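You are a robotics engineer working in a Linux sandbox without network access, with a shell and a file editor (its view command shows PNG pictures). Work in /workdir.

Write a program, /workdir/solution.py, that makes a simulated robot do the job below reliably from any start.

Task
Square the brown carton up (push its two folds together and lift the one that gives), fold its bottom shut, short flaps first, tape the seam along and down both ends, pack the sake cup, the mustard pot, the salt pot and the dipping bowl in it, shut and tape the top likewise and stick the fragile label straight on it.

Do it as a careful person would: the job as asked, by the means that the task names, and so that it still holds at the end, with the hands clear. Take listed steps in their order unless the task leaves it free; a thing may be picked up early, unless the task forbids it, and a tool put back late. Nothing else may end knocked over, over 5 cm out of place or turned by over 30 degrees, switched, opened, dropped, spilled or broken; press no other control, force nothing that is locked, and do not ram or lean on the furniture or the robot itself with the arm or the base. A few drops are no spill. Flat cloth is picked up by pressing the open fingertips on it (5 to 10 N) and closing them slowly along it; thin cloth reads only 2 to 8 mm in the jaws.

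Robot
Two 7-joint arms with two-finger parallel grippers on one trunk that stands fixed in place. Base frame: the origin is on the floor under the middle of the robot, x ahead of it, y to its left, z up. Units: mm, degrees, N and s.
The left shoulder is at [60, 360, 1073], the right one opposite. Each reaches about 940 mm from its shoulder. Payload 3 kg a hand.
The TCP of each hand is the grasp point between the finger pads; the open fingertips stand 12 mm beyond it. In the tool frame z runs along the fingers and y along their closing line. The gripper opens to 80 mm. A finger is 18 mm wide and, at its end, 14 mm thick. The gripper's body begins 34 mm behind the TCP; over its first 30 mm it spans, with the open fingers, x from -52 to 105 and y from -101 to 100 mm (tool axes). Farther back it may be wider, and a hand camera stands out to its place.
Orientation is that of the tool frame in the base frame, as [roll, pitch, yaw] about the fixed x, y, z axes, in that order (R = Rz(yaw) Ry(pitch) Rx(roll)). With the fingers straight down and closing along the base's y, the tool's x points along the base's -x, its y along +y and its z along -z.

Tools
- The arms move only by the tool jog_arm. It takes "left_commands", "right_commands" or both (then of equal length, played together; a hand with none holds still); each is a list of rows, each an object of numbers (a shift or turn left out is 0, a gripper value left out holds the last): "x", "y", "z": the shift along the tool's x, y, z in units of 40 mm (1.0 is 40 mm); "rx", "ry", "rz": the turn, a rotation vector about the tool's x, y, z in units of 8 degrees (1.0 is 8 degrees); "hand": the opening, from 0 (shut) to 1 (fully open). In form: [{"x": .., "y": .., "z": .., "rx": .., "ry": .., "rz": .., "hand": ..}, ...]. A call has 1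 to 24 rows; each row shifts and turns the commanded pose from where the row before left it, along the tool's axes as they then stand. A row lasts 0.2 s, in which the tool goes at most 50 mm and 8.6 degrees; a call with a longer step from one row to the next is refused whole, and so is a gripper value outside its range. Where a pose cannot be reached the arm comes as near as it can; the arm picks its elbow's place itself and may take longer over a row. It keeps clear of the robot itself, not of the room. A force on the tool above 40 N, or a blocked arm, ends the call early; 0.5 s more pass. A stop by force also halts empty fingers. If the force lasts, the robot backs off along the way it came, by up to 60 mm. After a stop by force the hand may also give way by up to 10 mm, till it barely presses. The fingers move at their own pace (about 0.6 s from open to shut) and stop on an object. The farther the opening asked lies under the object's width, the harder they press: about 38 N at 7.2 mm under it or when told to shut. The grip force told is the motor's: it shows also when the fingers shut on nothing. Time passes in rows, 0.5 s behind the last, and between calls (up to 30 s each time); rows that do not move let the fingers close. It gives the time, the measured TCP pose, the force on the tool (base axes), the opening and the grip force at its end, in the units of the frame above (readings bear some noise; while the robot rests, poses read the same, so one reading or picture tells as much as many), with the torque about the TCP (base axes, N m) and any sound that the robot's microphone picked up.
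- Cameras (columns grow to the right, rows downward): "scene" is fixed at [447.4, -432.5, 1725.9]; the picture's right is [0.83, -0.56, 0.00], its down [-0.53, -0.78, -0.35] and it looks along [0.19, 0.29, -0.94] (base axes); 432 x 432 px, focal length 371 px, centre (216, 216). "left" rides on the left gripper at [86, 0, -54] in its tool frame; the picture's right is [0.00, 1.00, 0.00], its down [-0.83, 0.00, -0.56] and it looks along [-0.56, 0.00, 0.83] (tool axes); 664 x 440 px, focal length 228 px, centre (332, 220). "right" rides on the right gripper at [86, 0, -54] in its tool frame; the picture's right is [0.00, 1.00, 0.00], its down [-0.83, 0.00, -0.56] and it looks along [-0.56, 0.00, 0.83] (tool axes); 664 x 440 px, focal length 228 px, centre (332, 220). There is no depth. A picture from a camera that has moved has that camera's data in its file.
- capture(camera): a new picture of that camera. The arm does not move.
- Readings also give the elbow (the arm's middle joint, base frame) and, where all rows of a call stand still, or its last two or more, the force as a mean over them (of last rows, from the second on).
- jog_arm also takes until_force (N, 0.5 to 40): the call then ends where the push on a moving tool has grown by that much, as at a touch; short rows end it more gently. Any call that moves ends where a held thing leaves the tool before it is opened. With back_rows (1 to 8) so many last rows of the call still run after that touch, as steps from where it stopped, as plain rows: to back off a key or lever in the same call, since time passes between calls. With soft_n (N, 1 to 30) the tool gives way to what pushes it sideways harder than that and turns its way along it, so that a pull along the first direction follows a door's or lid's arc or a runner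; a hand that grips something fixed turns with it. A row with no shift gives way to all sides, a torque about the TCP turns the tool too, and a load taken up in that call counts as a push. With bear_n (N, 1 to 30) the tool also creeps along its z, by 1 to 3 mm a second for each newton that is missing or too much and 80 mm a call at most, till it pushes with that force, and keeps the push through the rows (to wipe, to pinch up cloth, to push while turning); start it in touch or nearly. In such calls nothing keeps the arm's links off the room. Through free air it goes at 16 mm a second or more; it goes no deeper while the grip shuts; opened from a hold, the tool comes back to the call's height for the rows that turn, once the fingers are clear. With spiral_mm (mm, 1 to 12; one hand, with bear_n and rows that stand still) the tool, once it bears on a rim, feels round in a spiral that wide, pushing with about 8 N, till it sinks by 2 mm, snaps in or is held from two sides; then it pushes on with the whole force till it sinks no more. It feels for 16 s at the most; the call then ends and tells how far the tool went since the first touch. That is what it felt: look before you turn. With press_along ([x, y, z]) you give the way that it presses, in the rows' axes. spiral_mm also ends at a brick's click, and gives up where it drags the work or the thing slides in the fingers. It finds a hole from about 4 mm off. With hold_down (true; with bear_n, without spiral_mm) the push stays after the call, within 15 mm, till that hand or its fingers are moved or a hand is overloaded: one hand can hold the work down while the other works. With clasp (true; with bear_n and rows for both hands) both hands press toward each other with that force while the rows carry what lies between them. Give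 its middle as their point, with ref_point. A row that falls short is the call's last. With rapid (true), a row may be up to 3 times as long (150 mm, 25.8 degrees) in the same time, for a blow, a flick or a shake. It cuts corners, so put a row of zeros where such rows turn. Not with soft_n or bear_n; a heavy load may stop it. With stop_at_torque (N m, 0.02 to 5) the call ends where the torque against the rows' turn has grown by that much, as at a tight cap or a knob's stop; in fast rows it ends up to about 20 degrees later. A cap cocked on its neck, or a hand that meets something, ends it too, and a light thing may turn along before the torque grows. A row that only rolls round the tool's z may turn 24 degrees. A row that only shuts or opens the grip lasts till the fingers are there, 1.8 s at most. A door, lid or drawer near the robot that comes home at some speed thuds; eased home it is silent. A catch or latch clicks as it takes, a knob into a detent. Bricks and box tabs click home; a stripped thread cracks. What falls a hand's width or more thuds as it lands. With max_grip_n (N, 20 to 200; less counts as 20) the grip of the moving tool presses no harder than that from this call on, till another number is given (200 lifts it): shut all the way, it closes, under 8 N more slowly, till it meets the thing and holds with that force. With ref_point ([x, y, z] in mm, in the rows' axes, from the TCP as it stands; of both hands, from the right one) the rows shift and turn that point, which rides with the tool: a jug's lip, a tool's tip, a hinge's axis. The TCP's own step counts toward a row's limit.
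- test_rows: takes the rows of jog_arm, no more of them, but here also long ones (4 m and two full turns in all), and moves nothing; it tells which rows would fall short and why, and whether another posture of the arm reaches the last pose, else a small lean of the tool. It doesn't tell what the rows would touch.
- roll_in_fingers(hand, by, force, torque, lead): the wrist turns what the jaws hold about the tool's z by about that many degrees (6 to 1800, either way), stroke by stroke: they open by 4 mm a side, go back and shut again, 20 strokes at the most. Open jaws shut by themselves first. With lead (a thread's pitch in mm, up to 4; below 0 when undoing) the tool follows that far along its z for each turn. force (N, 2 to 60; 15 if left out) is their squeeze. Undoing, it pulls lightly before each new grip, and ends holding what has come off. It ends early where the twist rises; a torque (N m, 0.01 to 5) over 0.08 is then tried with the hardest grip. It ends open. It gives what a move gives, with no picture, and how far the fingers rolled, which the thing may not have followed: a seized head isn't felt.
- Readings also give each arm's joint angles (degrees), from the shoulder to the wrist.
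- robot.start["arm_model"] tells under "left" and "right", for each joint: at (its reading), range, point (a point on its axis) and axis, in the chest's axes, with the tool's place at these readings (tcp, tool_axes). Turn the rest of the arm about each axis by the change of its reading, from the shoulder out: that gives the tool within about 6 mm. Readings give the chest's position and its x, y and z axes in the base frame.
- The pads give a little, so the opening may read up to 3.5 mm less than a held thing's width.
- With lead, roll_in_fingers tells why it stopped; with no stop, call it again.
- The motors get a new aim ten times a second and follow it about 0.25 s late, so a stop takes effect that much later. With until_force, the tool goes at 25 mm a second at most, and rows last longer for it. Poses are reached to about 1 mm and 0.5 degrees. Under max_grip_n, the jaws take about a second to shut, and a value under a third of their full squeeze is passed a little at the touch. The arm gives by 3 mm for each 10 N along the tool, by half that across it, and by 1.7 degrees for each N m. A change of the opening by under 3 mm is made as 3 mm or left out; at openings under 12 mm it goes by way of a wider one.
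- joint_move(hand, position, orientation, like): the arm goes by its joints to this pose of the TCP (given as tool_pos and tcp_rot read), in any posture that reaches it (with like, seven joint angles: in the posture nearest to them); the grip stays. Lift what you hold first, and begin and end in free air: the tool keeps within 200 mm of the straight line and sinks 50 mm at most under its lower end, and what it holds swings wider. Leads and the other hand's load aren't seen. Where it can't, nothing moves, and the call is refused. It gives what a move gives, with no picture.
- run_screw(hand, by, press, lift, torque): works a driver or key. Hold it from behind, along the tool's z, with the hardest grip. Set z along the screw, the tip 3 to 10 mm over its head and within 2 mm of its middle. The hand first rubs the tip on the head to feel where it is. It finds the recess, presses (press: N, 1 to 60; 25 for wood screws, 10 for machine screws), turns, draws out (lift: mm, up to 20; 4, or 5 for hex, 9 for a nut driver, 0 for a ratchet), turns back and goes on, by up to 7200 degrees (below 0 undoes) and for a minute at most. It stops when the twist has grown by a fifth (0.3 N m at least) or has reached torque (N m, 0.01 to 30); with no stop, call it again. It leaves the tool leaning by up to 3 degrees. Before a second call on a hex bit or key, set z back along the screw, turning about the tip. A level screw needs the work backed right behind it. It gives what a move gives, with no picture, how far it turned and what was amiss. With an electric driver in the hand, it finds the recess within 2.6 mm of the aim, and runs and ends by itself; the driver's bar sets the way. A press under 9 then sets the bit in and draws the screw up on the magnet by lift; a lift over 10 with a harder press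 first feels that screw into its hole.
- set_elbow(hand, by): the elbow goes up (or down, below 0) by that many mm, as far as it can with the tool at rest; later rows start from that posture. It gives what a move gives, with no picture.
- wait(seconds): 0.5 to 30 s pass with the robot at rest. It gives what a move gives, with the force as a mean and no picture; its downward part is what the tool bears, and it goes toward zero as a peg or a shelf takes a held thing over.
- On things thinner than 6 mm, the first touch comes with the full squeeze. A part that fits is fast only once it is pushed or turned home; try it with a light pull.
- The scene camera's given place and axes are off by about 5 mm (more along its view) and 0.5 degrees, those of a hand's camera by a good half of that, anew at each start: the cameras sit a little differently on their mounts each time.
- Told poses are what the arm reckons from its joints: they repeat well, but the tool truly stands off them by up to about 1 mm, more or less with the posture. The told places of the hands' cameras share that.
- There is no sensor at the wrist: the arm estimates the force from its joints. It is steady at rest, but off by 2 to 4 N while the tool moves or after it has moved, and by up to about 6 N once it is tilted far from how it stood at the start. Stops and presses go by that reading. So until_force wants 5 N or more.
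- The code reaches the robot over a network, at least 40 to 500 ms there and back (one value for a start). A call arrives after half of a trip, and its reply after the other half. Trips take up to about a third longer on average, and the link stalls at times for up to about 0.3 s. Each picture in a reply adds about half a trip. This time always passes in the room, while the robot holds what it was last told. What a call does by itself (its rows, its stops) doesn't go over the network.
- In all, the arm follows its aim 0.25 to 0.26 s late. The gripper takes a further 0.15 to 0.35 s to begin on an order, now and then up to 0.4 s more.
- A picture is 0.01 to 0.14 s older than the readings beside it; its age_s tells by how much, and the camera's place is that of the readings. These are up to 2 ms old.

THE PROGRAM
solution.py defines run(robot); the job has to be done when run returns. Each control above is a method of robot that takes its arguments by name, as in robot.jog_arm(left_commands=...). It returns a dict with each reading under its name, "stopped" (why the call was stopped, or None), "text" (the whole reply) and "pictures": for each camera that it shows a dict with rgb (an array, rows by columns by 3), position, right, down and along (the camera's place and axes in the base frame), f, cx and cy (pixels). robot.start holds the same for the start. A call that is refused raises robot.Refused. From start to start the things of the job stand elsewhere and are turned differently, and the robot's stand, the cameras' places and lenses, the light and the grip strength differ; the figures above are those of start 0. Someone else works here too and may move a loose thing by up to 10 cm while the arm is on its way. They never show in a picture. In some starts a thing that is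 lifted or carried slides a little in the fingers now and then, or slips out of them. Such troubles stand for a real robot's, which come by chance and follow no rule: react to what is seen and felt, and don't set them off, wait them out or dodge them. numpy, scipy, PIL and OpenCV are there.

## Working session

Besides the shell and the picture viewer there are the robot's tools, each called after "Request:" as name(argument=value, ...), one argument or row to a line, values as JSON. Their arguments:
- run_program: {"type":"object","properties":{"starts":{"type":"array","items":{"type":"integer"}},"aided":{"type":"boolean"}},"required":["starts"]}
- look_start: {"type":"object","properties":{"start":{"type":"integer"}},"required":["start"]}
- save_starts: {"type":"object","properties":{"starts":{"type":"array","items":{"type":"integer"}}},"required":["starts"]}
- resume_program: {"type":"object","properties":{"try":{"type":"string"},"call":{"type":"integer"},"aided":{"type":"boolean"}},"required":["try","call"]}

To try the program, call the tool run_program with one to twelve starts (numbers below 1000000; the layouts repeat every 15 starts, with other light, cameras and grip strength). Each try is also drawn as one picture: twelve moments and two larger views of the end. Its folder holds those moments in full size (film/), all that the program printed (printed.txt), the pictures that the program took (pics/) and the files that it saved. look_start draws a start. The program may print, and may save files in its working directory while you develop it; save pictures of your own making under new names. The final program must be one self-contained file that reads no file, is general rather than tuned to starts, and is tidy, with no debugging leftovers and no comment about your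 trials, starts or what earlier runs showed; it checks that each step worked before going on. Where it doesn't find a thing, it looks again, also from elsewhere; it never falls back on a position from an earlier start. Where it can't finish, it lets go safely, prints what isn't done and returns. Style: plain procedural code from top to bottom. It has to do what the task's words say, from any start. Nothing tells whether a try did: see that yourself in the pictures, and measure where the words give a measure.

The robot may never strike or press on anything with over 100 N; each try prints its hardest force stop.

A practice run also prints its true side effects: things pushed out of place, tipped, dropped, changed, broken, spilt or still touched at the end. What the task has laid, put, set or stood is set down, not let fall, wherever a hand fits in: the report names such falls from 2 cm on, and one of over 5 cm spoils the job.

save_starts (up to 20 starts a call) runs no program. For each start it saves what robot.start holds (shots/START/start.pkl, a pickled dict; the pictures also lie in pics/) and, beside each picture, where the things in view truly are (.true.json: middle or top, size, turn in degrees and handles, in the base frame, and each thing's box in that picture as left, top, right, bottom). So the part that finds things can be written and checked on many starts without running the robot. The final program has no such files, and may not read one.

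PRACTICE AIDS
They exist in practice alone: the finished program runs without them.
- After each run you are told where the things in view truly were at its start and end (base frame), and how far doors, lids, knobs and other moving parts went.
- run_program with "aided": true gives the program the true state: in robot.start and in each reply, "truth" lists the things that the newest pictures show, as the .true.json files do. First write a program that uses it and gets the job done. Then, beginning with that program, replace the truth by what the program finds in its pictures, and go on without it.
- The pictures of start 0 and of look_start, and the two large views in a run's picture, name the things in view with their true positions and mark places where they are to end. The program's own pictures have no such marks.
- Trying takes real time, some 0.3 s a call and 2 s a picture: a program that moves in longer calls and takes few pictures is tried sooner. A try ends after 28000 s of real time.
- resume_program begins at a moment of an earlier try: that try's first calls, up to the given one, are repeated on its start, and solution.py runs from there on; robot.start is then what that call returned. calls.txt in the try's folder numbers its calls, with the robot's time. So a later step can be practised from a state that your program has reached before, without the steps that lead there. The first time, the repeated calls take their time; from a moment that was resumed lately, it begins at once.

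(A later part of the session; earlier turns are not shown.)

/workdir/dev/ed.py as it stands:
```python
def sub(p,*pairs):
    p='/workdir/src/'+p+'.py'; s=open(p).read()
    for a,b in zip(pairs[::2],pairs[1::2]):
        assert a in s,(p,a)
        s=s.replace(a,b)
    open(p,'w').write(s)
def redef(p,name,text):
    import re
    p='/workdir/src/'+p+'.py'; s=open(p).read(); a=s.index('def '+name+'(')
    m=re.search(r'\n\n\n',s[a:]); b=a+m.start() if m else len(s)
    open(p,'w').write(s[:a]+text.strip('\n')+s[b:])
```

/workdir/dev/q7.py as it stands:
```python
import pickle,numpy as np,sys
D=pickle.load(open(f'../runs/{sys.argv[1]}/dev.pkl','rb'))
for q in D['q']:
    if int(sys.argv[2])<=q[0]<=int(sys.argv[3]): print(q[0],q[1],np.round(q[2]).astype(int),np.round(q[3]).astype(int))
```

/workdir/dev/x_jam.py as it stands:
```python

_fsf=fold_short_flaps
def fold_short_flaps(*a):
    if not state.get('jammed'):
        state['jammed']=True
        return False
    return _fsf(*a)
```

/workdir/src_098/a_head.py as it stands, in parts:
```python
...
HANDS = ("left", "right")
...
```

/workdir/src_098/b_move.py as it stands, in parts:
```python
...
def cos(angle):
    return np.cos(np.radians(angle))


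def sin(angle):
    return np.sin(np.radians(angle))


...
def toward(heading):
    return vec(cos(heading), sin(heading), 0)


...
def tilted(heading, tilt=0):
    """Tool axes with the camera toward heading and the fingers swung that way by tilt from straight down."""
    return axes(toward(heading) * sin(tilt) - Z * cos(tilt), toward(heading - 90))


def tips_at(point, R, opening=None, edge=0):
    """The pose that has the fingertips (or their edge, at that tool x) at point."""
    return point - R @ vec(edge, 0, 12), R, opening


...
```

Request:
resume_program(
  try="096_start134",
  call=87,
  aided=true,
)

```text
start 134: the program ran to its end; ended at 284 s after 27 calls; force stops 0; side effects: none; picture: runs/101_start134/film.png
truly, at the start (base frame, mm): brown carton middle [762.0, -235.0, 742.0], turned -84.0 degrees; sake cup middle [676.0, -17.0, 760.0], turned 65.0 degrees; brown carton inside top [718.0, -240.0, 818.0], turned -84.0 degrees; mustard pot middle [789.0, -9.0, 761.0], turned 163.0 degrees; salt pot middle [754.0, 163.0, 759.0], turned -166.0 degrees; dipping bowl middle [722.0, 70.0, 757.0], turned 177.0 degrees; fragile label middle [892.0, 91.0, 815.0], turned -109.0 degrees; brown carton back bottom flap middle [691.0, -394.0, 751.0], turned to 0.0 degrees (shut 90.0, open 0.0); brown carton right bottom flap middle [698.0, -424.0, 744.0], turned to -0.0 degrees (shut 90.0, open 0.0); brown carton front bottom flap middle [674.0, -245.0, 742.0], turned to 0.0 degrees (shut 90.0, open 0.0); brown carton left bottom flap middle [674.0, -215.0, 748.0], turned to 0.0 degrees (shut 90.0, open 0.0); brown carton back wall middle [779.0, -384.0, 751.0], turned to 178.0 degrees (shut 90.0, open 0.0); brown carton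 left wall middle [759.0, -205.0, 748.0], turned to 2.0 degrees (shut 90.0, open 0.0); label feeder middle [916.0, 83.0, 777.0], turned -109.0 degrees; brown carton back top flap middle [867.0, -374.0, 751.0], turned to 0.0 degrees (shut 90.0, open 0.0); brown carton front top flap middle [850.0, -225.0, 742.0], turned to 0.0 degrees (shut 90.0, open 0.0)
truly, at the end (base frame, mm): brown carton middle [644.0, -252.0, 866.0], turned -22.0 degrees; sake cup middle [639.0, 22.0, 760.0], turned 65.0 degrees; brown carton inside top [672.0, -181.0, 911.0], turned -22.0 degrees; mustard pot middle [640.0, 142.0, 761.0], turned -166.0 degrees; salt pot middle [754.0, 163.0, 759.0], turned -166.0 degrees; dipping bowl middle [722.0, 70.0, 757.0], turned 177.0 degrees; fragile label middle [892.0, 91.0, 815.0], turned -109.0 degrees; brown carton back bottom flap middle [718.0, -111.0, 955.0], turned to -9.0 degrees (shut 90.0, open 0.0); brown carton front bottom flap middle [641.0, -258.0, 955.0], turned to -9.3 degrees (shut 90.0, open 0.0); brown carton left bottom flap middle [581.0, -144.0, 951.0], turned to -0.0 degrees (shut 90.0, open 0.0); brown carton right bottom flap middle [779.0, -224.0, 951.0], turned to 0.0 degrees (shut 90.0, open 0.0); brown carton back wall middle [716.0, -116.0, 866.0], turned to 96.3 degrees (shut 90.0, open 0.0); brown carton left wall middle [581.0, -144.0, 866.0], turned to 83.7 degrees (shut 90.0, open 0.0); brown carton right wall middle [779.0, -224.0, 866.0], turned to 83.7 degrees (shut 90.0, open 0.0); brown carton back top flap middle [716.0, -117.0, 778.0], turned to 0.8 degrees (shut 90.0, open 0.0); brown carton front top flap middle [644.0, -252.0, 778.0], turned to -0.6 degrees (shut 90.0, open 0.0)
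truly, parts that move: brown carton back bottom flap turns from 90 (shut) to 0 (open) degrees: 0 at the start, -25 to 0 on the way, -9 at the end; brown carton right bottom flap turns from 90 (shut) to 0 (open) degrees: -0 at the start, -0 to -0 on the way, 0 at the end; brown carton front bottom flap turns from 90 (shut) to 0 (open) degrees: 0 at the start, -25.5 to 1.1 on the way, -9.3 at the end; brown carton left bottom flap turns from 90 (shut) to 0 (open) degrees: 0 at the start, 0 to 0 on the way, -0 at the end; brown carton back wall turns from 90 (shut) to 0 (open) degrees: 178 at the start, 91.9 to 178 on the way, 96.3 at the end; brown carton left wall turns from 90 (shut) to 0 (open) degrees: 2 at the start, 2 to 88.1 on the way, 83.7 at the end; brown carton back top flap turns from 90 (shut) to 0 (open) degrees: 0 at the start, 0 to 0.9 on the way, 0.8 at the end; brown carton front top flap turns from 90 (shut) to 0 (open) degrees: 0 at the start, -0.9 to 0.3 on the way, -0.6 at the end
FAILED in close_bottom 111 OutOfReach('row 2: the arm is stretched; short by 9.0 mm')
```

```bash
cd /workdir/dev && W=260 ./lg 101_start134 104 112 | tail -40; python3 q7.py 101_start134 104 112; grep -n "^10[6-9]\|^11[01]" ../runs/101_start134/calls.txt | cut -c1-420
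```

```text
104 splay_flaps:8 L[2,0,0]w64 R[2,0,0]w63 left hand out of reach, row 7 (row 7: the arm is stretched; short by 5.0 mm and 1.0 degrees)
105 splay_flaps:8 L[0,0,1]w64 R[2,0,1]w63
106 splay_flaps:9 L[-1,-6,3]w64 R[4,6,3]w63 C[644,-252,866]/-22/90 bb=-25 fb=-26 lw=84
OFF left [-1.5 -2.9 1.7]
107 splay_flaps:11 L[0,0,2]w64 R[1,1,0]w63 left hand out of reach, row 13 (row 13: the arm is stretched; short by 11.0 mm and 0.0 degrees) bb=-9 fb=-9
108 splay_flaps:11 L[2,-1,0]w64 R[1,1,1]w63 left hand out of reach, row 2 (row 2: the arm is stretched; short by 12.0 mm and 0.0 degrees)
109 splay_flaps:11 L[0,-1,-2]w64 R[2,0,1]w63 left hand out of reach, row 2 (row 2: the arm is stretched; short by 11.0 mm and 0.0 degrees)
110 splay_flaps:11 L[1,1,0]w64 R[2,1,0]w63 left hand out of reach, row 1 (row 1: the arm is stretched; short by 6.0 mm and 0.0 degrees)
111 splay_flaps:11 L[-1,0,1]w64 R[2,0,0]w63 left hand out of reach, row 2 (row 2: the arm is stretched; short by 9.0 mm and 0.0 degrees)
run:1842 close_bottom:1695 splay_flaps:1217 move_both:1049 move:1816 move:217 move:1816 move:217 move:1816 move:217 move:1816 move:217 move:1816 move:215
104 splay_flaps [ 23  58  24  30  -6  90 -75] [ -5   2  10 116  16  56 -72]
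105 splay_flaps [ 28  61  16  33   0  83 -75] [ -2  10  12 116  14  48 -68]
106 splay_flaps [ 23  55  17  51   1  73 -80] [ -5  10  12 122  17  42 -74]
107 splay_flaps [ 28  62  17  28   0  88 -76] [ -4   5  11 116  15  53 -70]
108 splay_flaps [ 26  59  18  30  -1  88 -77] [ -5   4  11 116  16  54 -71]
109 splay_flaps [ 26  61  18  26  -1  90 -77] [ -5   3  10 116  16  55 -71]
110 splay_flaps [ 26  61  18  25  -1  91 -77] [ -5   3  10 116  15  56 -71]
111 splay_flaps [ 26  60  18  26  -1  91 -77] [ -6   2  10 116  16  56 -72]
106:106 274.9 s jog_arm
107:107 278.2 s jog_arm
108:108 279.3 s jog_arm
109:109 280.4 s jog_arm
110:110 281.4 s jog_arm
111:111 282.5 s jog_arm
```

```bash
cd /workdir/dev && python3 - <<'E'
from ed import sub
sub('h_box', '''        return [tips_at(middle + toward(way) * (depth + radius * sin(bend) - stand_off * cos(bend)), tilted(way, -15), 64)
                for way in (heading, heading + 180)]
''','''        out = depth + radius * sin(bend) - stand_off * cos(bend)
        poses = [tips_at(middle + toward(way) * out, tilted(way, -15), 64) for way in (heading, heading + 180)]
        return list(map(drawn_in, HANDS, poses)) if up else poses
''')
E
./build from=096_start134:close_bottom last=close_bottom add=x_jam.py
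```

```text
resume 096_start134 call 87
built 1849
```

Request:
resume_program(
  try="096_start134",
  call=87,
  aided=true,
)

```text
start 134: the program ran to its end; ended at 409 s after 56 calls; force stops 0; side effects: pk carton back bottom is still touched; pk carton front bottom is still touched; picture: runs/102_start134/film.png
truly, at the start (base frame, mm): brown carton middle [762.0, -235.0, 742.0], turned -84.0 degrees; sake cup middle [676.0, -17.0, 760.0], turned 65.0 degrees; brown carton inside top [718.0, -240.0, 818.0], turned -84.0 degrees; mustard pot middle [789.0, -9.0, 761.0], turned 163.0 degrees; salt pot middle [754.0, 163.0, 759.0], turned -166.0 degrees; dipping bowl middle [722.0, 70.0, 757.0], turned 177.0 degrees; fragile label middle [892.0, 91.0, 815.0], turned -109.0 degrees; brown carton back bottom flap middle [691.0, -394.0, 751.0], turned to 0.0 degrees (shut 90.0, open 0.0); brown carton right bottom flap middle [698.0, -424.0, 744.0], turned to -0.0 degrees (shut 90.0, open 0.0); brown carton front bottom flap middle [674.0, -245.0, 742.0], turned to 0.0 degrees (shut 90.0, open 0.0); brown carton left bottom flap middle [674.0, -215.0, 748.0], turned to 0.0 degrees (shut 90.0, open 0.0); brown carton back wall middle [779.0, -384.0, 751.0], turned to 178.0 degrees (shut 90.0, open 0.0); brown carton left wall middle [759.0, -205.0, 748.0], turned to 2.0 degrees (shut 90.0, open 0.0); label feeder middle [916.0, 83.0, 777.0], turned -109.0 degrees; brown carton back top flap middle [867.0, -374.0, 751.0], turned to 0.0 degrees (shut 90.0, open 0.0); brown carton front top flap middle [850.0, -225.0, 742.0], turned to 0.0 degrees (shut 90.0, open 0.0)
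truly, at the end (base frame, mm): brown carton middle [640.0, -254.0, 866.0], turned -22.0 degrees; sake cup middle [639.0, 22.0, 760.0], turned 65.0 degrees; brown carton inside top [669.0, -183.0, 911.0], turned -22.0 degrees; mustard pot middle [640.0, 142.0, 761.0], turned -166.0 degrees; salt pot middle [754.0, 163.0, 759.0], turned -166.0 degrees; dipping bowl middle [722.0, 70.0, 757.0], turned 177.0 degrees; fragile label middle [892.0, 91.0, 815.0], turned -109.0 degrees; brown carton left bottom flap middle [607.0, -160.0, 913.0], turned to 90.0 degrees (shut 90.0, open 0.0); brown carton front bottom flap middle [654.0, -219.0, 917.0], turned to 90.3 degrees (shut 90.0, open 0.0); brown carton back bottom flap middle [688.0, -149.0, 917.0], turned to 90.3 degrees (shut 90.0, open 0.0); brown carton left wall middle [572.0, -144.0, 866.0], turned to 87.9 degrees (shut 90.0, open 0.0); brown carton back wall middle [702.0, -114.0, 866.0], turned to 92.1 degrees (shut 90.0, open 0.0); brown carton right bottom flap middle [735.0, -208.0, 913.0], turned to 90.0 degrees (shut 90.0, open 0.0); brown carton left top flap middle [572.0, -144.0, 782.0], turned to -0.2 degrees (shut 90.0, open 0.0); brown carton right wall middle [770.0, -224.0, 866.0], turned to 87.9 degrees (shut 90.0, open 0.0); brown carton front top flap middle [641.0, -253.0, 778.0], turned to 1.8 degrees (shut 90.0, open 0.0)
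truly, parts that move: brown carton back bottom flap turns from 90 (shut) to 0 (open) degrees: 0 at the start, -25.9 to 90.3 on the way, 90.3 at the end; brown carton right bottom flap turns from 90 (shut) to 0 (open) degrees: -0 at the start, -0 to 142.9 on the way, 90 at the end; brown carton front bottom flap turns from 90 (shut) to 0 (open) degrees: 0 at the start, -24.4 to 90.3 on the way, 90.3 at the end; brown carton left bottom flap turns from 90 (shut) to 0 (open) degrees: 0 at the start, 0 to 147.1 on the way, 90 at the end; brown carton back wall turns from 90 (shut) to 0 (open) degrees: 178 at the start, 91.8 to 178 on the way, 92.1 at the end; brown carton left wall turns from 90 (shut) to 0 (open) degrees: 2 at the start, 2 to 88.2 on the way, 87.9 at the end; brown carton back top flap turns from 90 (shut) to 0 (open) degrees: 0 at the start, 0 to 0.9 on the way, 0.2 at the end; brown carton front top flap turns from 90 (shut) to 0 (open) degrees: 0 at the start, -0.5 to 1.8 on the way, 1.8 at the end
OK to close_bottom 143
```

```bash
cd /workdir/dev && W=200 ./lg 102_start134 104 135 | tail -44
```

```text
104 splay_flaps:9 L[0,-1,0]w64 R[1,0,1]w63
105 splay_flaps:10 L[0,-7,1]w64 R[4,7,3]w63 C[639,-253,866]/-22/90 bb=-26 fb=-24 lw=83
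OFF left [-0.6 -2.8 2.2]
106 splay_flaps:12 L[0,0,-1]w64 R[2,1,1]w63 C[639,-253,866]/-21/90 bb=-10 fb=-9
107 look_from_stations:1 L[1,-1,1]w80 R[1,1,0]w80
find_box [] -> (([ 676.2, -187.1, -22.6]), (0.6421324837493071)) true [ 675.5 -185. -21. ]
111 turn_box:16 R[0,0,1]w80
112 turn_box:17 R[1,0,1]w80
113 turn_box:18 R[2,0,1]w3 C[638,-256,866]/-23/90 bb=-9 fb=-3 lw=84
114 turn_box:20 R[1,0,0]w3 C[594,-173,868]/-90/90 fb=-4 lw=86
115 turn_box:23 R[1,0,0]w80 C[590,-173,862]/-90/88 fb=-5
116 turn_box:24 R[1,1,0]w80
117 look_from_stations:1 L[1,2,1]w80 R[0,0,0]w80
find_box [] -> (([ 667.4, -176.6, -90.6]), (0.6328711257824059)) true [ 666.5 -177.5 -90. ]
120 fold_short_flaps:13 L[2,2,0]w80 R[1,0,0]w80
121 fold_short_flaps:14 L[1,4,6]w80 R[1,-1,7]w80 C[590,-173,862]/-91/88 lb=32 lw=88 rb=32
OFF left [0.2 0.3 3.1]
OFF right [0.3 0.2 2.9]
122 fold_short_flaps:17 L[1,-4,0]w80 R[2,4,4]w80 C[588,-174,862]/-90/88 lb=146 rb=142
OFF left [-0.7 -2.6 0.5]
OFF right [-0. 3.5 1. ]
123 fold_short_flaps:18 L[0,-4,0]w80 R[2,4,3]w80 lb=147 rb=143
124 fold_short_flaps:19 L[0,1,0]w80 R[2,0,0]w80 C[589,-173,862]/-91/88 rb=87
125 look_from_stations:1 L[3,0,0]w80 R[1,0,1]w80
find_box [] -> (([ 667.2, -176. , -90.6]), (0.6400953376781287)) true [ 666. -177. -91.]
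129 turn_box:16 R[1,1,0]w80
130 turn_box:17 R[1,0,1]w80
131 turn_box:18 R[0,0,2]w3 C[592,-174,865]/-91/89 lw=87
132 turn_box:20 R[1,1,1]w3 C[643,-253,867]/-21/90
133 turn_box:23 R[0,0,0]w80 C[644,-253,866]/-20/90
134 turn_box:24 R[0,0,0]w80
135 look_from_stations:1 L[0,0,0]w80 R[1,-1,0]w80
```

```bash
cd /workdir && cp -r src src_102 && dev/build
```

```text
built 1842
```

Request:
run_program(
  starts=[135,136,137,138,139,140,141,142,143,144,145,146],
  aided=true,
)

```text
start 135: the program ran to its end; ended at 1216 s after 441 calls; force stops 0; side effects: none; picture: runs/103_start135/film.png
truly, at the start (base frame, mm): brown carton middle [759.0, -274.0, 742.0], turned -83.0 degrees; sake cup middle [710.0, 59.0, 760.0], turned 129.0 degrees; brown carton inside top [715.0, -280.0, 818.0], turned -83.0 degrees; mustard pot middle [655.0, 155.0, 761.0], turned -132.0 degrees; salt pot middle [787.0, -99.0, 759.0], turned -110.0 degrees; dipping bowl middle [639.0, -90.0, 757.0], turned -165.0 degrees; fragile label middle [831.0, 96.0, 815.0], turned -88.0 degrees; brown carton left bottom flap middle [671.0, -255.0, 748.0], turned to 0.0 degrees (shut 90.0, open 0.0); brown carton front bottom flap middle [671.0, -285.0, 742.0], turned to 0.0 degrees (shut 90.0, open 0.0); label feeder middle [857.0, 97.0, 777.0], turned -88.0 degrees; brown carton back bottom flap middle [689.0, -434.0, 751.0], turned to 0.0 degrees (shut 90.0, open 0.0); brown carton left wall middle [755.0, -244.0, 748.0], turned to 2.0 degrees (shut 90.0, open 0.0); brown carton right bottom flap middle [697.0, -463.0, 744.0], turned to -0.0 degrees (shut 90.0, open 0.0)
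truly, at the end (base frame, mm): brown carton middle [652.0, -247.0, 792.0], turned 160.0 degrees; fragile label middle [685.0, -138.0, 845.0], turned -111.0 degrees; red tape gun middle [893.0, -604.0, 769.0], turned -3.0 degrees; brown carton right top flap middle [612.0, -148.0, 839.0], turned to 89.9 degrees (shut 90.0, open 0.0); brown carton back top flap middle [686.0, -137.0, 843.0], turned to 90.2 degrees (shut 90.0, open 0.0); brown carton right wall middle [575.0, -136.0, 792.0], turned to 87.6 degrees (shut 90.0, open 0.0); brown carton front top flap middle [665.0, -211.0, 843.0], turned to 90.2 degrees (shut 90.0, open 0.0); brown carton back wall middle [699.0, -101.0, 792.0], turned to 92.4 degrees (shut 90.0, open 0.0); brown carton left top flap middle [739.0, -199.0, 839.0], turned to 89.9 degrees (shut 90.0, open 0.0); brown carton left wall middle [776.0, -211.0, 792.0], turned to 87.6 degrees (shut 90.0, open 0.0); scrap crock middle [1170.0, -600.0, 824.0], turned -90.0 degrees; label feeder middle [857.0, 97.0, 777.0], turned -88.0 degrees
truly, parts that move: brown carton left bottom flap turns from 90 (shut) to 0 (open) degrees: 0 at the start, 0 to 145.4 on the way, 89.7 at the end; brown carton front bottom flap turns from 90 (shut) to 0 (open) degrees: 0 at the start, -0.4 to 90.3 on the way, 90 at the end; brown carton back bottom flap turns from 90 (shut) to 0 (open) degrees: 0 at the start, -2.1 to 90.3 on the way, 90 at the end; brown carton left wall turns from 90 (shut) to 0 (open) degrees: 2 at the start, 2 to 134.2 on the way, 87.6 at the end; brown carton right bottom flap turns from 90 (shut) to 0 (open) degrees: -0 at the start, -0 to 144 on the way, 89.7 at the end; brown carton back wall turns from 90 (shut) to 0 (open) degrees: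 178 at the start, 45.8 to 178 on the way, 92.4 at the end; brown carton back top flap turns from 90 (shut) to 0 (open) degrees: 0 at the start, -89.5 to 90.3 on the way, 90.2 at the end; brown carton left top flap turns from 90 (shut) to 0 (open) degrees: 0 at the start, -59.7 to 127.6 on the way, 89.9 at the end
OK to return_gun 441

start 136: the program ran to its end; ended at 1453 s after 532 calls; force stops 0; side effects: none; picture: runs/103_start136/film.png
truly, at the start (base frame, mm): brown carton middle [714.0, -143.0, 742.0], turned -80.0 degrees; sake cup middle [595.0, 59.0, 760.0], turned -89.0 degrees; brown carton inside top [670.0, -151.0, 818.0], turned -80.0 degrees; mustard pot middle [776.0, 181.0, 761.0], turned 35.0 degrees; salt pot middle [687.0, 32.0, 759.0], turned -87.0 degrees; dipping bowl middle [888.0, -37.0, 757.0], turned 157.0 degrees; fragile label middle [903.0, 106.0, 815.0], turned -105.0 degrees; brown carton back bottom flap middle [653.0, -307.0, 751.0], turned to 0.0 degrees (shut 90.0, open 0.0); brown carton front bottom flap middle [626.0, -159.0, 742.0], turned to 0.0 degrees (shut 90.0, open 0.0); brown carton left bottom flap middle [625.0, -129.0, 748.0], turned to 0.0 degrees (shut 90.0, open 0.0); brown carton back wall middle [740.0, -291.0, 751.0], turned to 178.0 degrees (shut 90.0, open 0.0); brown carton left wall middle [708.0, -114.0, 748.0], turned to 2.0 degrees (shut 90.0, open 0.0); label feeder middle [928.0, 100.0, 777.0], turned -105.0 degrees; brown carton back top flap middle [828.0, -275.0, 751.0], turned to 0.0 degrees (shut 90.0, open 0.0); brown carton left top flap middle [792.0, -98.0, 748.0], turned to 0.0 degrees (shut 90.0, open 0.0)
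truly, at the end (base frame, mm): brown carton middle [648.0, -246.0, 792.0], turned 160.0 degrees; fragile label middle [679.0, -138.0, 845.0], turned -110.0 degrees; red tape gun middle [855.0, -583.0, 769.0], turned -14.0 degrees; brown carton right top flap middle [608.0, -148.0, 839.0], turned to 89.9 degrees (shut 90.0, open 0.0); brown carton back top flap middle [683.0, -136.0, 843.0], turned to 90.2 degrees (shut 90.0, open 0.0); brown carton right wall middle [572.0, -136.0, 792.0], turned to 87.6 degrees (shut 90.0, open 0.0); brown carton front top flap middle [662.0, -210.0, 843.0], turned to 90.2 degrees (shut 90.0, open 0.0); brown carton back wall middle [696.0, -100.0, 792.0], turned to 92.4 degrees (shut 90.0, open 0.0); brown carton left top flap middle [736.0, -198.0, 839.0], turned to 89.9 degrees (shut 90.0, open 0.0); brown carton left wall middle [772.0, -210.0, 792.0], turned to 87.6 degrees (shut 90.0, open 0.0); scrap crock middle [1170.0, -600.0, 824.0], turned -90.0 degrees; carton leaflet middle [1043.0, -242.0, 873.0], turned -92.0 degrees
truly, parts that move: brown carton back bottom flap turns from 90 (shut) to 0 (open) degrees: 0 at the start, -2.1 to 90.3 on the way, 90 at the end; brown carton front bottom flap turns from 90 (shut) to 0 (open) degrees: 0 at the start, -0.3 to 90.4 on the way, 90 at the end; brown carton left bottom flap turns from 90 (shut) to 0 (open) degrees: 0 at the start, 0 to 145.6 on the way, 89.7 at the end; brown carton back wall turns from 90 (shut) to 0 (open) degrees: 178 at the start, 45.6 to 178 on the way, 92.4 at the end; brown carton left wall turns from 90 (shut) to 0 (open) degrees: 2 at the start, 2 to 134.4 on the way, 87.6 at the end; brown carton back top flap turns from 90 (shut) to 0 (open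) degrees: 0 at the start, -88.4 to 90.3 on the way, 90.2 at the end; brown carton left top flap turns from 90 (shut) to 0 (open) degrees: 0 at the start, -60.5 to 126.3 on the way, 89.9 at the end; brown carton front top flap turns from 90 (shut) to 0 (open) degrees: 0 at the start, -89.1 to 90.5 on the way, 90.2 at the end
OK to return_gun 532

start 137: the program ran to its end; ended at 1184 s after 429 calls; force stops 0; side effects: none; picture: runs/103_start137/film.png
truly, at the start (base frame, mm): brown carton middle [712.0, -91.0, 742.0], turned -84.0 degrees; sake cup middle [866.0, 35.0, 760.0], turned 104.0 degrees; brown carton inside top [668.0, -95.0, 818.0], turned -84.0 degrees; mustard pot middle [576.0, 194.0, 761.0], turned -72.0 degrees; salt pot middle [733.0, 301.0, 759.0], turned 41.0 degrees; dipping bowl middle [766.0, 90.0, 757.0], turned -19.0 degrees; fragile label middle [887.0, 215.0, 815.0], turned -108.0 degrees; brown carton front bottom flap middle [624.0, -100.0, 742.0], turned to 0.0 degrees (shut 90.0, open 0.0); brown carton back bottom flap middle [641.0, -249.0, 751.0], turned to 0.0 degrees (shut 90.0, open 0.0); brown carton left bottom flap middle [625.0, -70.0, 748.0], turned to 0.0 degrees (shut 90.0, open 0.0); brown carton left wall middle [709.0, -61.0, 748.0], turned to 2.0 degrees (shut 90.0, open 0.0); brown carton back wall middle [729.0, -240.0, 751.0], turned to 178.0 degrees (shut 90.0, open 0.0); brown carton left top flap middle [794.0, -51.0, 748.0], turned to 0.0 degrees (shut 90.0, open 0.0); brown carton front top flap middle [801.0, -81.0, 742.0], turned to 0.0 degrees (shut 90.0, open 0.0); brown carton back top flap middle [817.0, -230.0, 751.0], turned to 0.0 degrees (shut 90.0, open 0.0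)
truly, at the end (base frame, mm): brown carton middle [650.0, -250.0, 792.0], turned 160.0 degrees; fragile label middle [688.0, -142.0, 845.0], turned -110.0 degrees; brown carton front top flap middle [663.0, -214.0, 843.0], turned to 90.2 degrees (shut 90.0, open 0.0); brown carton left top flap middle [738.0, -201.0, 839.0], turned to 90.0 degrees (shut 90.0, open 0.0); brown carton right top flap middle [610.0, -152.0, 839.0], turned to 90.0 degrees (shut 90.0, open 0.0); brown carton back top flap middle [685.0, -139.0, 843.0], turned to 90.3 degrees (shut 90.0, open 0.0); brown carton right wall middle [573.0, -140.0, 792.0], turned to 88.1 degrees (shut 90.0, open 0.0); brown carton left wall middle [774.0, -213.0, 792.0], turned to 88.1 degrees (shut 90.0, open 0.0); brown carton back wall middle [698.0, -104.0, 792.0], turned to 91.9 degrees (shut 90.0, open 0.0); red tape gun middle [755.0, -463.0, 769.0], turned 10.0 degrees
truly, parts that move: brown carton front bottom flap turns from 90 (shut) to 0 (open) degrees: 0 at the start, -0.1 to 90.3 on the way, 90 at the end; brown carton back bottom flap turns from 90 (shut) to 0 (open) degrees: 0 at the start, -2.1 to 90.3 on the way, 90 at the end; brown carton left bottom flap turns from 90 (shut) to 0 (open) degrees: 0 at the start, 0 to 143.3 on the way, 89.7 at the end; brown carton left wall turns from 90 (shut) to 0 (open) degrees: 2 at the start, 2 to 134.2 on the way, 88.1 at the end; brown carton back wall turns from 90 (shut) to 0 (open) degrees: 178 at the start, 45.8 to 178 on the way, 91.9 at the end; brown carton left top flap turns from 90 (shut) to 0 (open) degrees: 0 at the start, -60.1 to 128.7 on the way, 90 at the end; brown carton front top flap turns from 90 (shut) to 0 (open) degrees: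 0 at the start, -88.6 to 90.5 on the way, 90.2 at the end; brown carton back top flap turns from 90 (shut) to 0 (open) degrees: 0 at the start, -87.5 to 90.3 on the way, 90.3 at the end
FAILED in stick_label 426 OutOfReach('row 1: joint 5, 6 at its end (1 is at the shoulder); short by 8.0 mm')

start 138: the program ran to its end; ended at 1205 s after 454 calls; force stops 0; side effects: none; picture: runs/103_start138/film.png
truly, at the start (base frame, mm): brown carton middle [712.0, -45.0, 742.0], turned -81.0 degrees; sake cup middle [661.0, 130.0, 760.0], turned 135.0 degrees; brown carton inside top [668.0, -52.0, 818.0], turned -81.0 degrees; mustard pot middle [667.0, 344.0, 761.0], turned -2.0 degrees; salt pot middle [657.0, 258.0, 759.0], turned -162.0 degrees; dipping bowl middle [762.0, 151.0, 757.0], turned 83.0 degrees; fragile label middle [864.0, 264.0, 815.0], turned -66.0 degrees; brown carton back bottom flap middle [648.0, -207.0, 751.0], turned to 0.0 degrees (shut 90.0, open 0.0); brown carton front bottom flap middle [624.0, -59.0, 742.0], turned to 0.0 degrees (shut 90.0, open 0.0); brown carton left bottom flap middle [623.0, -29.0, 748.0], turned to 0.0 degrees (shut 90.0, open 0.0); brown carton back wall middle [736.0, -193.0, 751.0], turned to 178.0 degrees (shut 90.0, open 0.0); brown carton left wall middle [707.0, -15.0, 748.0], turned to 2.0 degrees (shut 90.0, open 0.0); brown carton back top flap middle [824.0, -179.0, 751.0], turned to 0.0 degrees (shut 90.0, open 0.0); brown carton front top flap middle [800.0, -31.0, 742.0], turned to 0.0 degrees (shut 90.0, open 0.0); brown carton left top flap middle [791.0, -2.0, 748.0], turned to 0.0 degrees (shut 90.0, open 0.0); red tape gun middle [738.0, -480.0, 769.0], turned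 14.0 degrees
truly, at the end (base frame, mm): brown carton middle [651.0, -249.0, 792.0], turned 160.0 degrees; fragile label middle [682.0, -139.0, 845.0], turned -110.0 degrees; red tape gun middle [739.0, -455.0, 769.0], turned 14.0 degrees; brown carton front top flap middle [665.0, -213.0, 843.0], turned to 90.2 degrees (shut 90.0, open 0.0); brown carton right top flap middle [611.0, -150.0, 839.0], turned to 89.9 degrees (shut 90.0, open 0.0); brown carton back top flap middle [686.0, -138.0, 843.0], turned to 90.3 degrees (shut 90.0, open 0.0); brown carton left top flap middle [739.0, -201.0, 839.0], turned to 89.9 degrees (shut 90.0, open 0.0); brown carton right wall middle [575.0, -138.0, 792.0], turned to 87.6 degrees (shut 90.0, open 0.0); brown carton left wall middle [775.0, -213.0, 792.0], turned to 87.6 degrees (shut 90.0, open 0.0); brown carton back wall middle [699.0, -103.0, 792.0], turned to 92.4 degrees (shut 90.0, open 0.0)
truly, parts that move: brown carton back bottom flap turns from 90 (shut) to 0 (open) degrees: 0 at the start, -2.1 to 90.3 on the way, 90 at the end; brown carton front bottom flap turns from 90 (shut) to 0 (open) degrees: 0 at the start, -0.2 to 90.3 on the way, 90 at the end; brown carton left bottom flap turns from 90 (shut) to 0 (open) degrees: 0 at the start, 0 to 144.6 on the way, 89.7 at the end; brown carton back wall turns from 90 (shut) to 0 (open) degrees: 178 at the start, 45.7 to 178 on the way, 92.4 at the end; brown carton left wall turns from 90 (shut) to 0 (open) degrees: 2 at the start, 2 to 134.3 on the way, 87.6 at the end; brown carton back top flap turns from 90 (shut) to 0 (open) degrees: 0 at the start, -88.7 to 90.3 on the way, 90.3 at the end; brown carton front top flap turns from 90 (shut) to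 0 (open) degrees: 0 at the start, -89.7 to 90.5 on the way, 90.2 at the end; brown carton left top flap turns from 90 (shut) to 0 (open) degrees: 0 at the start, -59.3 to 125.5 on the way, 89.9 at the end
OK to return_gun 454

start 139: the program ran to its end; ended at 1118 s after 439 calls; force stops 0; side effects: none; picture: runs/103_start139/film.png
truly, at the start (base frame, mm): brown carton middle [740.0, 25.0, 742.0], turned -90.0 degrees; sake cup middle [583.0, 235.0, 760.0], turned -5.0 degrees; brown carton inside top [695.0, 25.0, 818.0], turned -90.0 degrees; mustard pot middle [771.0, 281.0, 761.0], turned 44.0 degrees; salt pot middle [793.0, 163.0, 759.0], turned -165.0 degrees; dipping bowl middle [798.0, 399.0, 757.0], turned 105.0 degrees; fragile label middle [860.0, 280.0, 815.0], turned -90.0 degrees; brown carton back bottom flap middle [651.0, -125.0, 751.0], turned to 0.0 degrees (shut 90.0, open 0.0); brown carton back wall middle [740.0, -125.0, 751.0], turned to 178.0 degrees (shut 90.0, open 0.0); brown carton back top flap middle [829.0, -125.0, 751.0], turned to 0.0 degrees (shut 90.0, open 0.0); brown carton front bottom flap middle [651.0, 25.0, 742.0], turned to 0.0 degrees (shut 90.0, open 0.0); brown carton left bottom flap middle [655.0, 55.0, 748.0], turned to 0.0 degrees (shut 90.0, open 0.0); brown carton left wall middle [740.0, 55.0, 748.0], turned to 2.0 degrees (shut 90.0, open 0.0); brown carton front top flap middle [829.0, 25.0, 742.0], turned to 0.0 degrees (shut 90.0, open 0.0); brown carton left top flap middle [825.0, 55.0, 748.0], turned to 0.0 degrees (shut 90.0, open 0.0); red tape gun middle [774.0, -391.0, 769.0], turned 10.0 degrees
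truly, at the end (base frame, mm): brown carton middle [655.0, -250.0, 792.0], turned 161.0 degrees; fragile label middle [684.0, -142.0, 845.0], turned -110.0 degrees; red tape gun middle [773.0, -391.0, 769.0], turned 10.0 degrees; brown carton front top flap middle [667.0, -214.0, 843.0], turned to 90.1 degrees (shut 90.0, open 0.0); brown carton left top flap middle [742.0, -201.0, 839.0], turned to 89.9 degrees (shut 90.0, open 0.0); brown carton left wall middle [778.0, -212.0, 792.0], turned to 87.6 degrees (shut 90.0, open 0.0); brown carton right top flap middle [613.0, -152.0, 839.0], turned to 89.9 degrees (shut 90.0, open 0.0); brown carton back top flap middle [687.0, -139.0, 843.0], turned to 90.2 degrees (shut 90.0, open 0.0); brown carton right wall middle [577.0, -141.0, 792.0], turned to 87.6 degrees (shut 90.0, open 0.0); brown carton back wall middle [700.0, -103.0, 792.0], turned to 92.4 degrees (shut 90.0, open 0.0)
truly, parts that move: brown carton back bottom flap turns from 90 (shut) to 0 (open) degrees: 0 at the start, -2.1 to 90.3 on the way, 90 at the end; brown carton back wall turns from 90 (shut) to 0 (open) degrees: 178 at the start, 45.3 to 178 on the way, 92.4 at the end; brown carton back top flap turns from 90 (shut) to 0 (open) degrees: 0 at the start, -88.6 to 90.3 on the way, 90.2 at the end; brown carton front bottom flap turns from 90 (shut) to 0 (open) degrees: 0 at the start, -0.2 to 90.3 on the way, 90 at the end; brown carton left bottom flap turns from 90 (shut) to 0 (open) degrees: 0 at the start, 0 to 146 on the way, 89.7 at the end; brown carton left wall turns from 90 (shut) to 0 (open) degrees: 2 at the start, 2 to 134.7 on the way, 87.6 at the end; brown carton front top flap turns from 90 (shut) to 0 (open) degrees: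 0 at the start, -88.6 to 90.3 on the way, 90.1 at the end; brown carton left top flap turns from 90 (shut) to 0 (open) degrees: 0 at the start, -59.8 to 126.6 on the way, 89.9 at the end
OK to return_gun 439

start 140: the program ran to its end; ended at 1187 s after 439 calls; force stops 0; side effects: none; picture: runs/103_start140/film.png
truly, at the start (base frame, mm): brown carton middle [692.0, -90.0, 742.0], turned -97.0 degrees; sake cup middle [624.0, 100.0, 760.0], turned -112.0 degrees; brown carton inside top [648.0, -84.0, 818.0], turned -97.0 degrees; mustard pot middle [709.0, 166.0, 761.0], turned 99.0 degrees; salt pot middle [779.0, 75.0, 759.0], turned -42.0 degrees; dipping bowl middle [614.0, 308.0, 757.0], turned 28.0 degrees; fragile label middle [894.0, 219.0, 815.0], turned -106.0 degrees; brown carton back bottom flap middle [586.0, -228.0, 751.0], turned to 0.0 degrees (shut 90.0, open 0.0); brown carton front bottom flap middle [604.0, -79.0, 742.0], turned to 0.0 degrees (shut 90.0, open 0.0); brown carton left bottom flap middle [611.0, -50.0, 748.0], turned to 0.0 degrees (shut 90.0, open 0.0); brown carton back wall middle [674.0, -239.0, 751.0], turned to 178.0 degrees (shut 90.0, open 0.0); brown carton left wall middle [696.0, -60.0, 748.0], turned to 2.0 degrees (shut 90.0, open 0.0); brown carton back top flap middle [763.0, -249.0, 751.0], turned to 0.0 degrees (shut 90.0, open 0.0); brown carton front top flap middle [780.0, -100.0, 742.0], turned to 0.0 degrees (shut 90.0, open 0.0); brown carton left top flap middle [780.0, -70.0, 748.0], turned to 0.0 degrees (shut 90.0, open 0.0); red tape gun middle [771.0, -445.0, 769.0], turned 19.0 degrees
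truly, at the end (base frame, mm): brown carton middle [650.0, -250.0, 792.0], turned 160.0 degrees; fragile label middle [682.0, -141.0, 845.0], turned -110.0 degrees; red tape gun middle [771.0, -445.0, 769.0], turned 19.0 degrees; brown carton front top flap middle [663.0, -214.0, 843.0], turned to 90.2 degrees (shut 90.0, open 0.0); brown carton right top flap middle [609.0, -152.0, 839.0], turned to 89.9 degrees (shut 90.0, open 0.0); brown carton left top flap middle [737.0, -201.0, 839.0], turned to 89.9 degrees (shut 90.0, open 0.0); brown carton back top flap middle [683.0, -139.0, 843.0], turned to 90.2 degrees (shut 90.0, open 0.0); brown carton left wall middle [774.0, -212.0, 792.0], turned to 87.6 degrees (shut 90.0, open 0.0); brown carton right wall middle [572.0, -140.0, 792.0], turned to 87.6 degrees (shut 90.0, open 0.0); brown carton back wall middle [696.0, -103.0, 792.0], turned to 92.4 degrees (shut 90.0, open 0.0)
truly, parts that move: brown carton back bottom flap turns from 90 (shut) to 0 (open) degrees: 0 at the start, -2.2 to 90.3 on the way, 90 at the end; brown carton front bottom flap turns from 90 (shut) to 0 (open) degrees: 0 at the start, -0.2 to 90.3 on the way, 90 at the end; brown carton left bottom flap turns from 90 (shut) to 0 (open) degrees: 0 at the start, 0 to 145 on the way, 89.7 at the end; brown carton back wall turns from 90 (shut) to 0 (open) degrees: 178 at the start, 45.1 to 178 on the way, 92.4 at the end; brown carton left wall turns from 90 (shut) to 0 (open) degrees: 2 at the start, 2 to 134.9 on the way, 87.6 at the end; brown carton back top flap turns from 90 (shut) to 0 (open) degrees: 0 at the start, -87.6 to 90.3 on the way, 90.2 at the end; brown carton front top flap turns from 90 (shut) to 0 (open) degrees: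 0 at the start, -88.6 to 90.5 on the way, 90.2 at the end; brown carton left top flap turns from 90 (shut) to 0 (open) degrees: 0 at the start, -60.5 to 124.6 on the way, 89.9 at the end
OK to return_gun 439

start 141: the program ran to its end; ended at 1232 s after 453 calls; force stops 0; side effects: none; picture: runs/103_start141/film.png
truly, at the start (base frame, mm): brown carton middle [712.0, -159.0, 742.0], turned -99.0 degrees; sake cup middle [798.0, 165.0, 760.0], turned 172.0 degrees; brown carton inside top [668.0, -152.0, 818.0], turned -99.0 degrees; mustard pot middle [887.0, -34.0, 761.0], turned -3.0 degrees; salt pot middle [788.0, 3.0, 759.0], turned 97.0 degrees; dipping bowl middle [788.0, 239.0, 757.0], turned 85.0 degrees; fragile label middle [897.0, 153.0, 815.0], turned -107.0 degrees; brown carton back bottom flap middle [600.0, -293.0, 751.0], turned to 0.0 degrees (shut 90.0, open 0.0); brown carton front bottom flap middle [624.0, -145.0, 742.0], turned to 0.0 degrees (shut 90.0, open 0.0); brown carton back wall middle [687.0, -307.0, 751.0], turned to 178.0 degrees (shut 90.0, open 0.0); brown carton left bottom flap middle [633.0, -116.0, 748.0], turned to 0.0 degrees (shut 90.0, open 0.0); brown carton left wall middle [716.0, -130.0, 748.0], turned to 2.0 degrees (shut 90.0, open 0.0); brown carton back top flap middle [775.0, -322.0, 751.0], turned to 0.0 degrees (shut 90.0, open 0.0); brown carton front top flap middle [799.0, -174.0, 742.0], turned to 0.0 degrees (shut 90.0, open 0.0); brown carton left top flap middle [800.0, -143.0, 748.0], turned to 0.0 degrees (shut 90.0, open 0.0)
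truly, at the end (base frame, mm): brown carton middle [654.0, -247.0, 792.0], turned 160.0 degrees; fragile label middle [684.0, -139.0, 845.0], turned -110.0 degrees; red tape gun middle [794.0, -497.0, 769.0], turned -2.0 degrees; brown carton right top flap middle [612.0, -149.0, 839.0], turned to 89.9 degrees (shut 90.0, open 0.0); brown carton back top flap middle [687.0, -136.0, 843.0], turned to 90.2 degrees (shut 90.0, open 0.0); brown carton right wall middle [576.0, -138.0, 792.0], turned to 87.6 degrees (shut 90.0, open 0.0); brown carton front top flap middle [666.0, -211.0, 843.0], turned to 90.2 degrees (shut 90.0, open 0.0); brown carton back wall middle [699.0, -100.0, 792.0], turned to 92.4 degrees (shut 90.0, open 0.0); brown carton left top flap middle [741.0, -198.0, 839.0], turned to 89.9 degrees (shut 90.0, open 0.0); brown carton left wall middle [777.0, -210.0, 792.0], turned to 87.6 degrees (shut 90.0, open 0.0)
truly, parts that move: brown carton back bottom flap turns from 90 (shut) to 0 (open) degrees: 0 at the start, -2.2 to 90.3 on the way, 90 at the end; brown carton front bottom flap turns from 90 (shut) to 0 (open) degrees: 0 at the start, 0 to 90.3 on the way, 90 at the end; brown carton back wall turns from 90 (shut) to 0 (open) degrees: 178 at the start, 45.7 to 178 on the way, 92.4 at the end; brown carton left bottom flap turns from 90 (shut) to 0 (open) degrees: 0 at the start, 0 to 146.5 on the way, 89.7 at the end; brown carton left wall turns from 90 (shut) to 0 (open) degrees: 2 at the start, 2 to 134.3 on the way, 87.6 at the end; brown carton back top flap turns from 90 (shut) to 0 (open) degrees: 0 at the start, -87.9 to 90.3 on the way, 90.2 at the end; brown carton front top flap turns from 90 (shut) to 0 (open) degrees: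 0 at the start, -89.4 to 90.5 on the way, 90.2 at the end; brown carton left top flap turns from 90 (shut) to 0 (open) degrees: 0 at the start, -60.1 to 125.4 on the way, 89.9 at the end
OK to return_gun 453

start 142: the program ran to its end; ended at 1135 s after 443 calls; force stops 0; side effects: none; picture: runs/103_start142/film.png
truly, at the start (base frame, mm): brown carton middle [704.0, -294.0, 742.0], turned -67.0 degrees; sake cup middle [678.0, -4.0, 760.0], turned 106.0 degrees; brown carton inside top [663.0, -311.0, 818.0], turned -67.0 degrees; mustard pot middle [596.0, 170.0, 761.0], turned -150.0 degrees; salt pot middle [910.0, -175.0, 759.0], turned -180.0 degrees; dipping bowl middle [777.0, 128.0, 757.0], turned -15.0 degrees; fragile label middle [865.0, 55.0, 815.0], turned -95.0 degrees; brown carton left bottom flap middle [614.0, -299.0, 748.0], turned to 0.0 degrees (shut 90.0, open 0.0); brown carton front bottom flap middle [622.0, -329.0, 742.0], turned to 0.0 degrees (shut 90.0, open 0.0); brown carton left wall middle [692.0, -267.0, 748.0], turned to 2.0 degrees (shut 90.0, open 0.0); brown carton back bottom flap middle [680.0, -467.0, 751.0], turned to 0.0 degrees (shut 90.0, open 0.0); label feeder middle [891.0, 53.0, 777.0], turned -95.0 degrees; brown carton left top flap middle [771.0, -234.0, 748.0], turned to 0.0 degrees (shut 90.0, open 0.0); brown carton front top flap middle [786.0, -260.0, 742.0], turned to 0.0 degrees (shut 90.0, open 0.0); brown carton back wall middle [762.0, -433.0, 751.0], turned to 178.0 degrees (shut 90.0, open 0.0)
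truly, at the end (base frame, mm): brown carton middle [650.0, -247.0, 792.0], turned 160.0 degrees; fragile label middle [684.0, -140.0, 845.0], turned -110.0 degrees; red tape gun middle [736.0, -656.0, 769.0], turned 9.0 degrees; brown carton right top flap middle [609.0, -149.0, 839.0], turned to 89.9 degrees (shut 90.0, open 0.0); brown carton back top flap middle [683.0, -136.0, 843.0], turned to 90.2 degrees (shut 90.0, open 0.0); brown carton right wall middle [573.0, -137.0, 792.0], turned to 87.5 degrees (shut 90.0, open 0.0); brown carton front top flap middle [663.0, -211.0, 843.0], turned to 90.2 degrees (shut 90.0, open 0.0); brown carton back wall middle [696.0, -100.0, 792.0], turned to 92.5 degrees (shut 90.0, open 0.0); brown carton left top flap middle [737.0, -198.0, 839.0], turned to 89.9 degrees (shut 90.0, open 0.0); brown carton left wall middle [774.0, -209.0, 792.0], turned to 87.5 degrees (shut 90.0, open 0.0); brown carton front bottom flap middle [663.0, -211.0, 742.0], turned to 90.0 degrees (shut 90.0, open 0.0); label feeder middle [891.0, 53.0, 777.0], turned -95.0 degrees
truly, parts that move: brown carton left bottom flap turns from 90 (shut) to 0 (open) degrees: 0 at the start, 0 to 145.9 on the way, 89.7 at the end; brown carton front bottom flap turns from 90 (shut) to 0 (open) degrees: 0 at the start, 0 to 90.3 on the way, 90 at the end; brown carton left wall turns from 90 (shut) to 0 (open) degrees: 2 at the start, 2 to 134.6 on the way, 87.5 at the end; brown carton back bottom flap turns from 90 (shut) to 0 (open) degrees: 0 at the start, -2.1 to 90.3 on the way, 90 at the end; brown carton left top flap turns from 90 (shut) to 0 (open) degrees: 0 at the start, -59.7 to 126.1 on the way, 89.9 at the end; brown carton front top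 flap turns from 90 (shut) to 0 (open) degrees: 0 at the start, -89 to 90.4 on the way, 90.2 at the end; brown carton back wall turns from 90 (shut) to 0 (open) degrees: 178 at the start, 45.4 to 178 on the way, 92.5 at the end; brown carton back top flap turns from 90 (shut) to 0 (open) degrees: 0 at the start, -88.2 to 90.3 on the way, 90.2 at the end
OK to return_gun 443

start 143: the program ran to its end; ended at 1220 s after 430 calls; force stops 0; side effects: none; picture: runs/103_start143/film.png
truly, at the start (base frame, mm): brown carton middle [757.0, -215.0, 742.0], turned -77.0 degrees; sake cup middle [710.0, -36.0, 760.0], turned -23.0 degrees; brown carton inside top [714.0, -225.0, 818.0], turned -77.0 degrees; mustard pot middle [730.0, 153.0, 761.0], turned 20.0 degrees; salt pot middle [636.0, 178.0, 759.0], turned -172.0 degrees; dipping bowl middle [596.0, 74.0, 757.0], turned -175.0 degrees; fragile label middle [909.0, 89.0, 815.0], turned -81.0 degrees; brown carton left bottom flap middle [668.0, -204.0, 748.0], turned to 0.0 degrees (shut 90.0, open 0.0); brown carton front bottom flap middle [670.0, -235.0, 742.0], turned to 0.0 degrees (shut 90.0, open 0.0); brown carton back bottom flap middle [703.0, -381.0, 751.0], turned to 0.0 degrees (shut 90.0, open 0.0); brown carton left wall middle [751.0, -186.0, 748.0], turned to 2.0 degrees (shut 90.0, open 0.0); brown carton back wall middle [790.0, -362.0, 751.0], turned to 178.0 degrees (shut 90.0, open 0.0); label feeder middle [935.0, 93.0, 777.0], turned -81.0 degrees
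truly, at the end (base frame, mm): brown carton middle [652.0, -247.0, 792.0], turned 159.0 degrees; fragile label middle [687.0, -140.0, 845.0], turned -111.0 degrees; red tape gun middle [782.0, -590.0, 769.0], turned 35.0 degrees; brown carton right top flap middle [613.0, -149.0, 839.0], turned to 89.9 degrees (shut 90.0, open 0.0); brown carton back top flap middle [688.0, -138.0, 843.0], turned to 90.2 degrees (shut 90.0, open 0.0); brown carton right wall middle [577.0, -136.0, 792.0], turned to 87.6 degrees (shut 90.0, open 0.0); brown carton front top flap middle [666.0, -212.0, 843.0], turned to 90.1 degrees (shut 90.0, open 0.0); brown carton back wall middle [702.0, -102.0, 792.0], turned to 92.4 degrees (shut 90.0, open 0.0); brown carton left top flap middle [741.0, -201.0, 839.0], turned to 89.9 degrees (shut 90.0, open 0.0); brown carton left wall middle [777.0, -213.0, 792.0], turned to 87.6 degrees (shut 90.0, open 0.0); brown carton front bottom flap middle [666.0, -212.0, 742.0], turned to 90.0 degrees (shut 90.0, open 0.0)
truly, parts that move: brown carton left bottom flap turns from 90 (shut) to 0 (open) degrees: 0 at the start, 0 to 145.7 on the way, 89.7 at the end; brown carton front bottom flap turns from 90 (shut) to 0 (open) degrees: 0 at the start, 0 to 90.3 on the way, 90 at the end; brown carton back bottom flap turns from 90 (shut) to 0 (open) degrees: 0 at the start, -2.1 to 90.3 on the way, 90 at the end; brown carton left wall turns from 90 (shut) to 0 (open) degrees: 2 at the start, 2 to 134.7 on the way, 87.6 at the end; brown carton back wall turns from 90 (shut) to 0 (open) degrees: 178 at the start, 45.3 to 178 on the way, 92.4 at the end; brown carton back top flap turns from 90 (shut) to 0 (open) degrees: 0 at the start, -88.9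 to 90.3 on the way, 90.2 at the end; brown carton front top flap turns from 90 (shut) to 0 (open) degrees: 0 at the start, -89.1 to 90.5 on the way, 90.1 at the end; brown carton left top flap turns from 90 (shut) to 0 (open) degrees: 0 at the start, -60.1 to 126.5 on the way, 89.9 at the end
OK to return_gun 430

start 144: the program ran to its end; ended at 1125 s after 433 calls; force stops 0; side effects: none; picture: runs/103_start144/film.png
truly, at the start (base frame, mm): brown carton middle [746.0, -152.0, 742.0], turned -90.0 degrees; sake cup middle [662.0, 43.0, 760.0], turned 145.0 degrees; brown carton inside top [701.0, -152.0, 818.0], turned -90.0 degrees; mustard pot middle [629.0, 248.0, 761.0], turned -92.0 degrees; salt pot middle [759.0, 186.0, 759.0], turned -168.0 degrees; dipping bowl middle [790.0, 51.0, 757.0], turned -19.0 degrees; fragile label middle [888.0, 140.0, 815.0], turned -81.0 degrees; brown carton back bottom flap middle [658.0, -303.0, 751.0], turned to 0.0 degrees (shut 90.0, open 0.0); brown carton back wall middle [747.0, -302.0, 751.0], turned to 178.0 degrees (shut 90.0, open 0.0); brown carton front bottom flap middle [657.0, -153.0, 742.0], turned to 0.0 degrees (shut 90.0, open 0.0); brown carton left bottom flap middle [661.0, -123.0, 748.0], turned to 0.0 degrees (shut 90.0, open 0.0); brown carton left wall middle [746.0, -122.0, 748.0], turned to 2.0 degrees (shut 90.0, open 0.0); brown carton back top flap middle [836.0, -301.0, 751.0], turned to 0.0 degrees (shut 90.0, open 0.0); label feeder middle [914.0, 144.0, 777.0], turned -81.0 degrees; brown carton front top flap middle [835.0, -151.0, 742.0], turned to 0.0 degrees (shut 90.0, open 0.0); brown carton left top flap middle [831.0, -121.0, 748.0], turned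 to 0.0 degrees (shut 90.0, open 0.0)
truly, at the end (base frame, mm): brown carton middle [653.0, -247.0, 792.0], turned 159.0 degrees; fragile label middle [686.0, -141.0, 845.0], turned -112.0 degrees; red tape gun middle [790.0, -554.0, 769.0], turned 24.0 degrees; brown carton right top flap middle [613.0, -149.0, 839.0], turned to 90.0 degrees (shut 90.0, open 0.0); brown carton back top flap middle [687.0, -137.0, 843.0], turned to 90.3 degrees (shut 90.0, open 0.0); brown carton right wall middle [577.0, -136.0, 792.0], turned to 87.5 degrees (shut 90.0, open 0.0); brown carton front top flap middle [666.0, -211.0, 843.0], turned to 90.2 degrees (shut 90.0, open 0.0); brown carton back wall middle [701.0, -101.0, 792.0], turned to 92.5 degrees (shut 90.0, open 0.0); brown carton left top flap middle [741.0, -199.0, 839.0], turned to 90.0 degrees (shut 90.0, open 0.0); brown carton left wall middle [777.0, -211.0, 792.0], turned to 87.5 degrees (shut 90.0, open 0.0); brown carton front bottom flap middle [666.0, -211.0, 742.0], turned to 90.0 degrees (shut 90.0, open 0.0)
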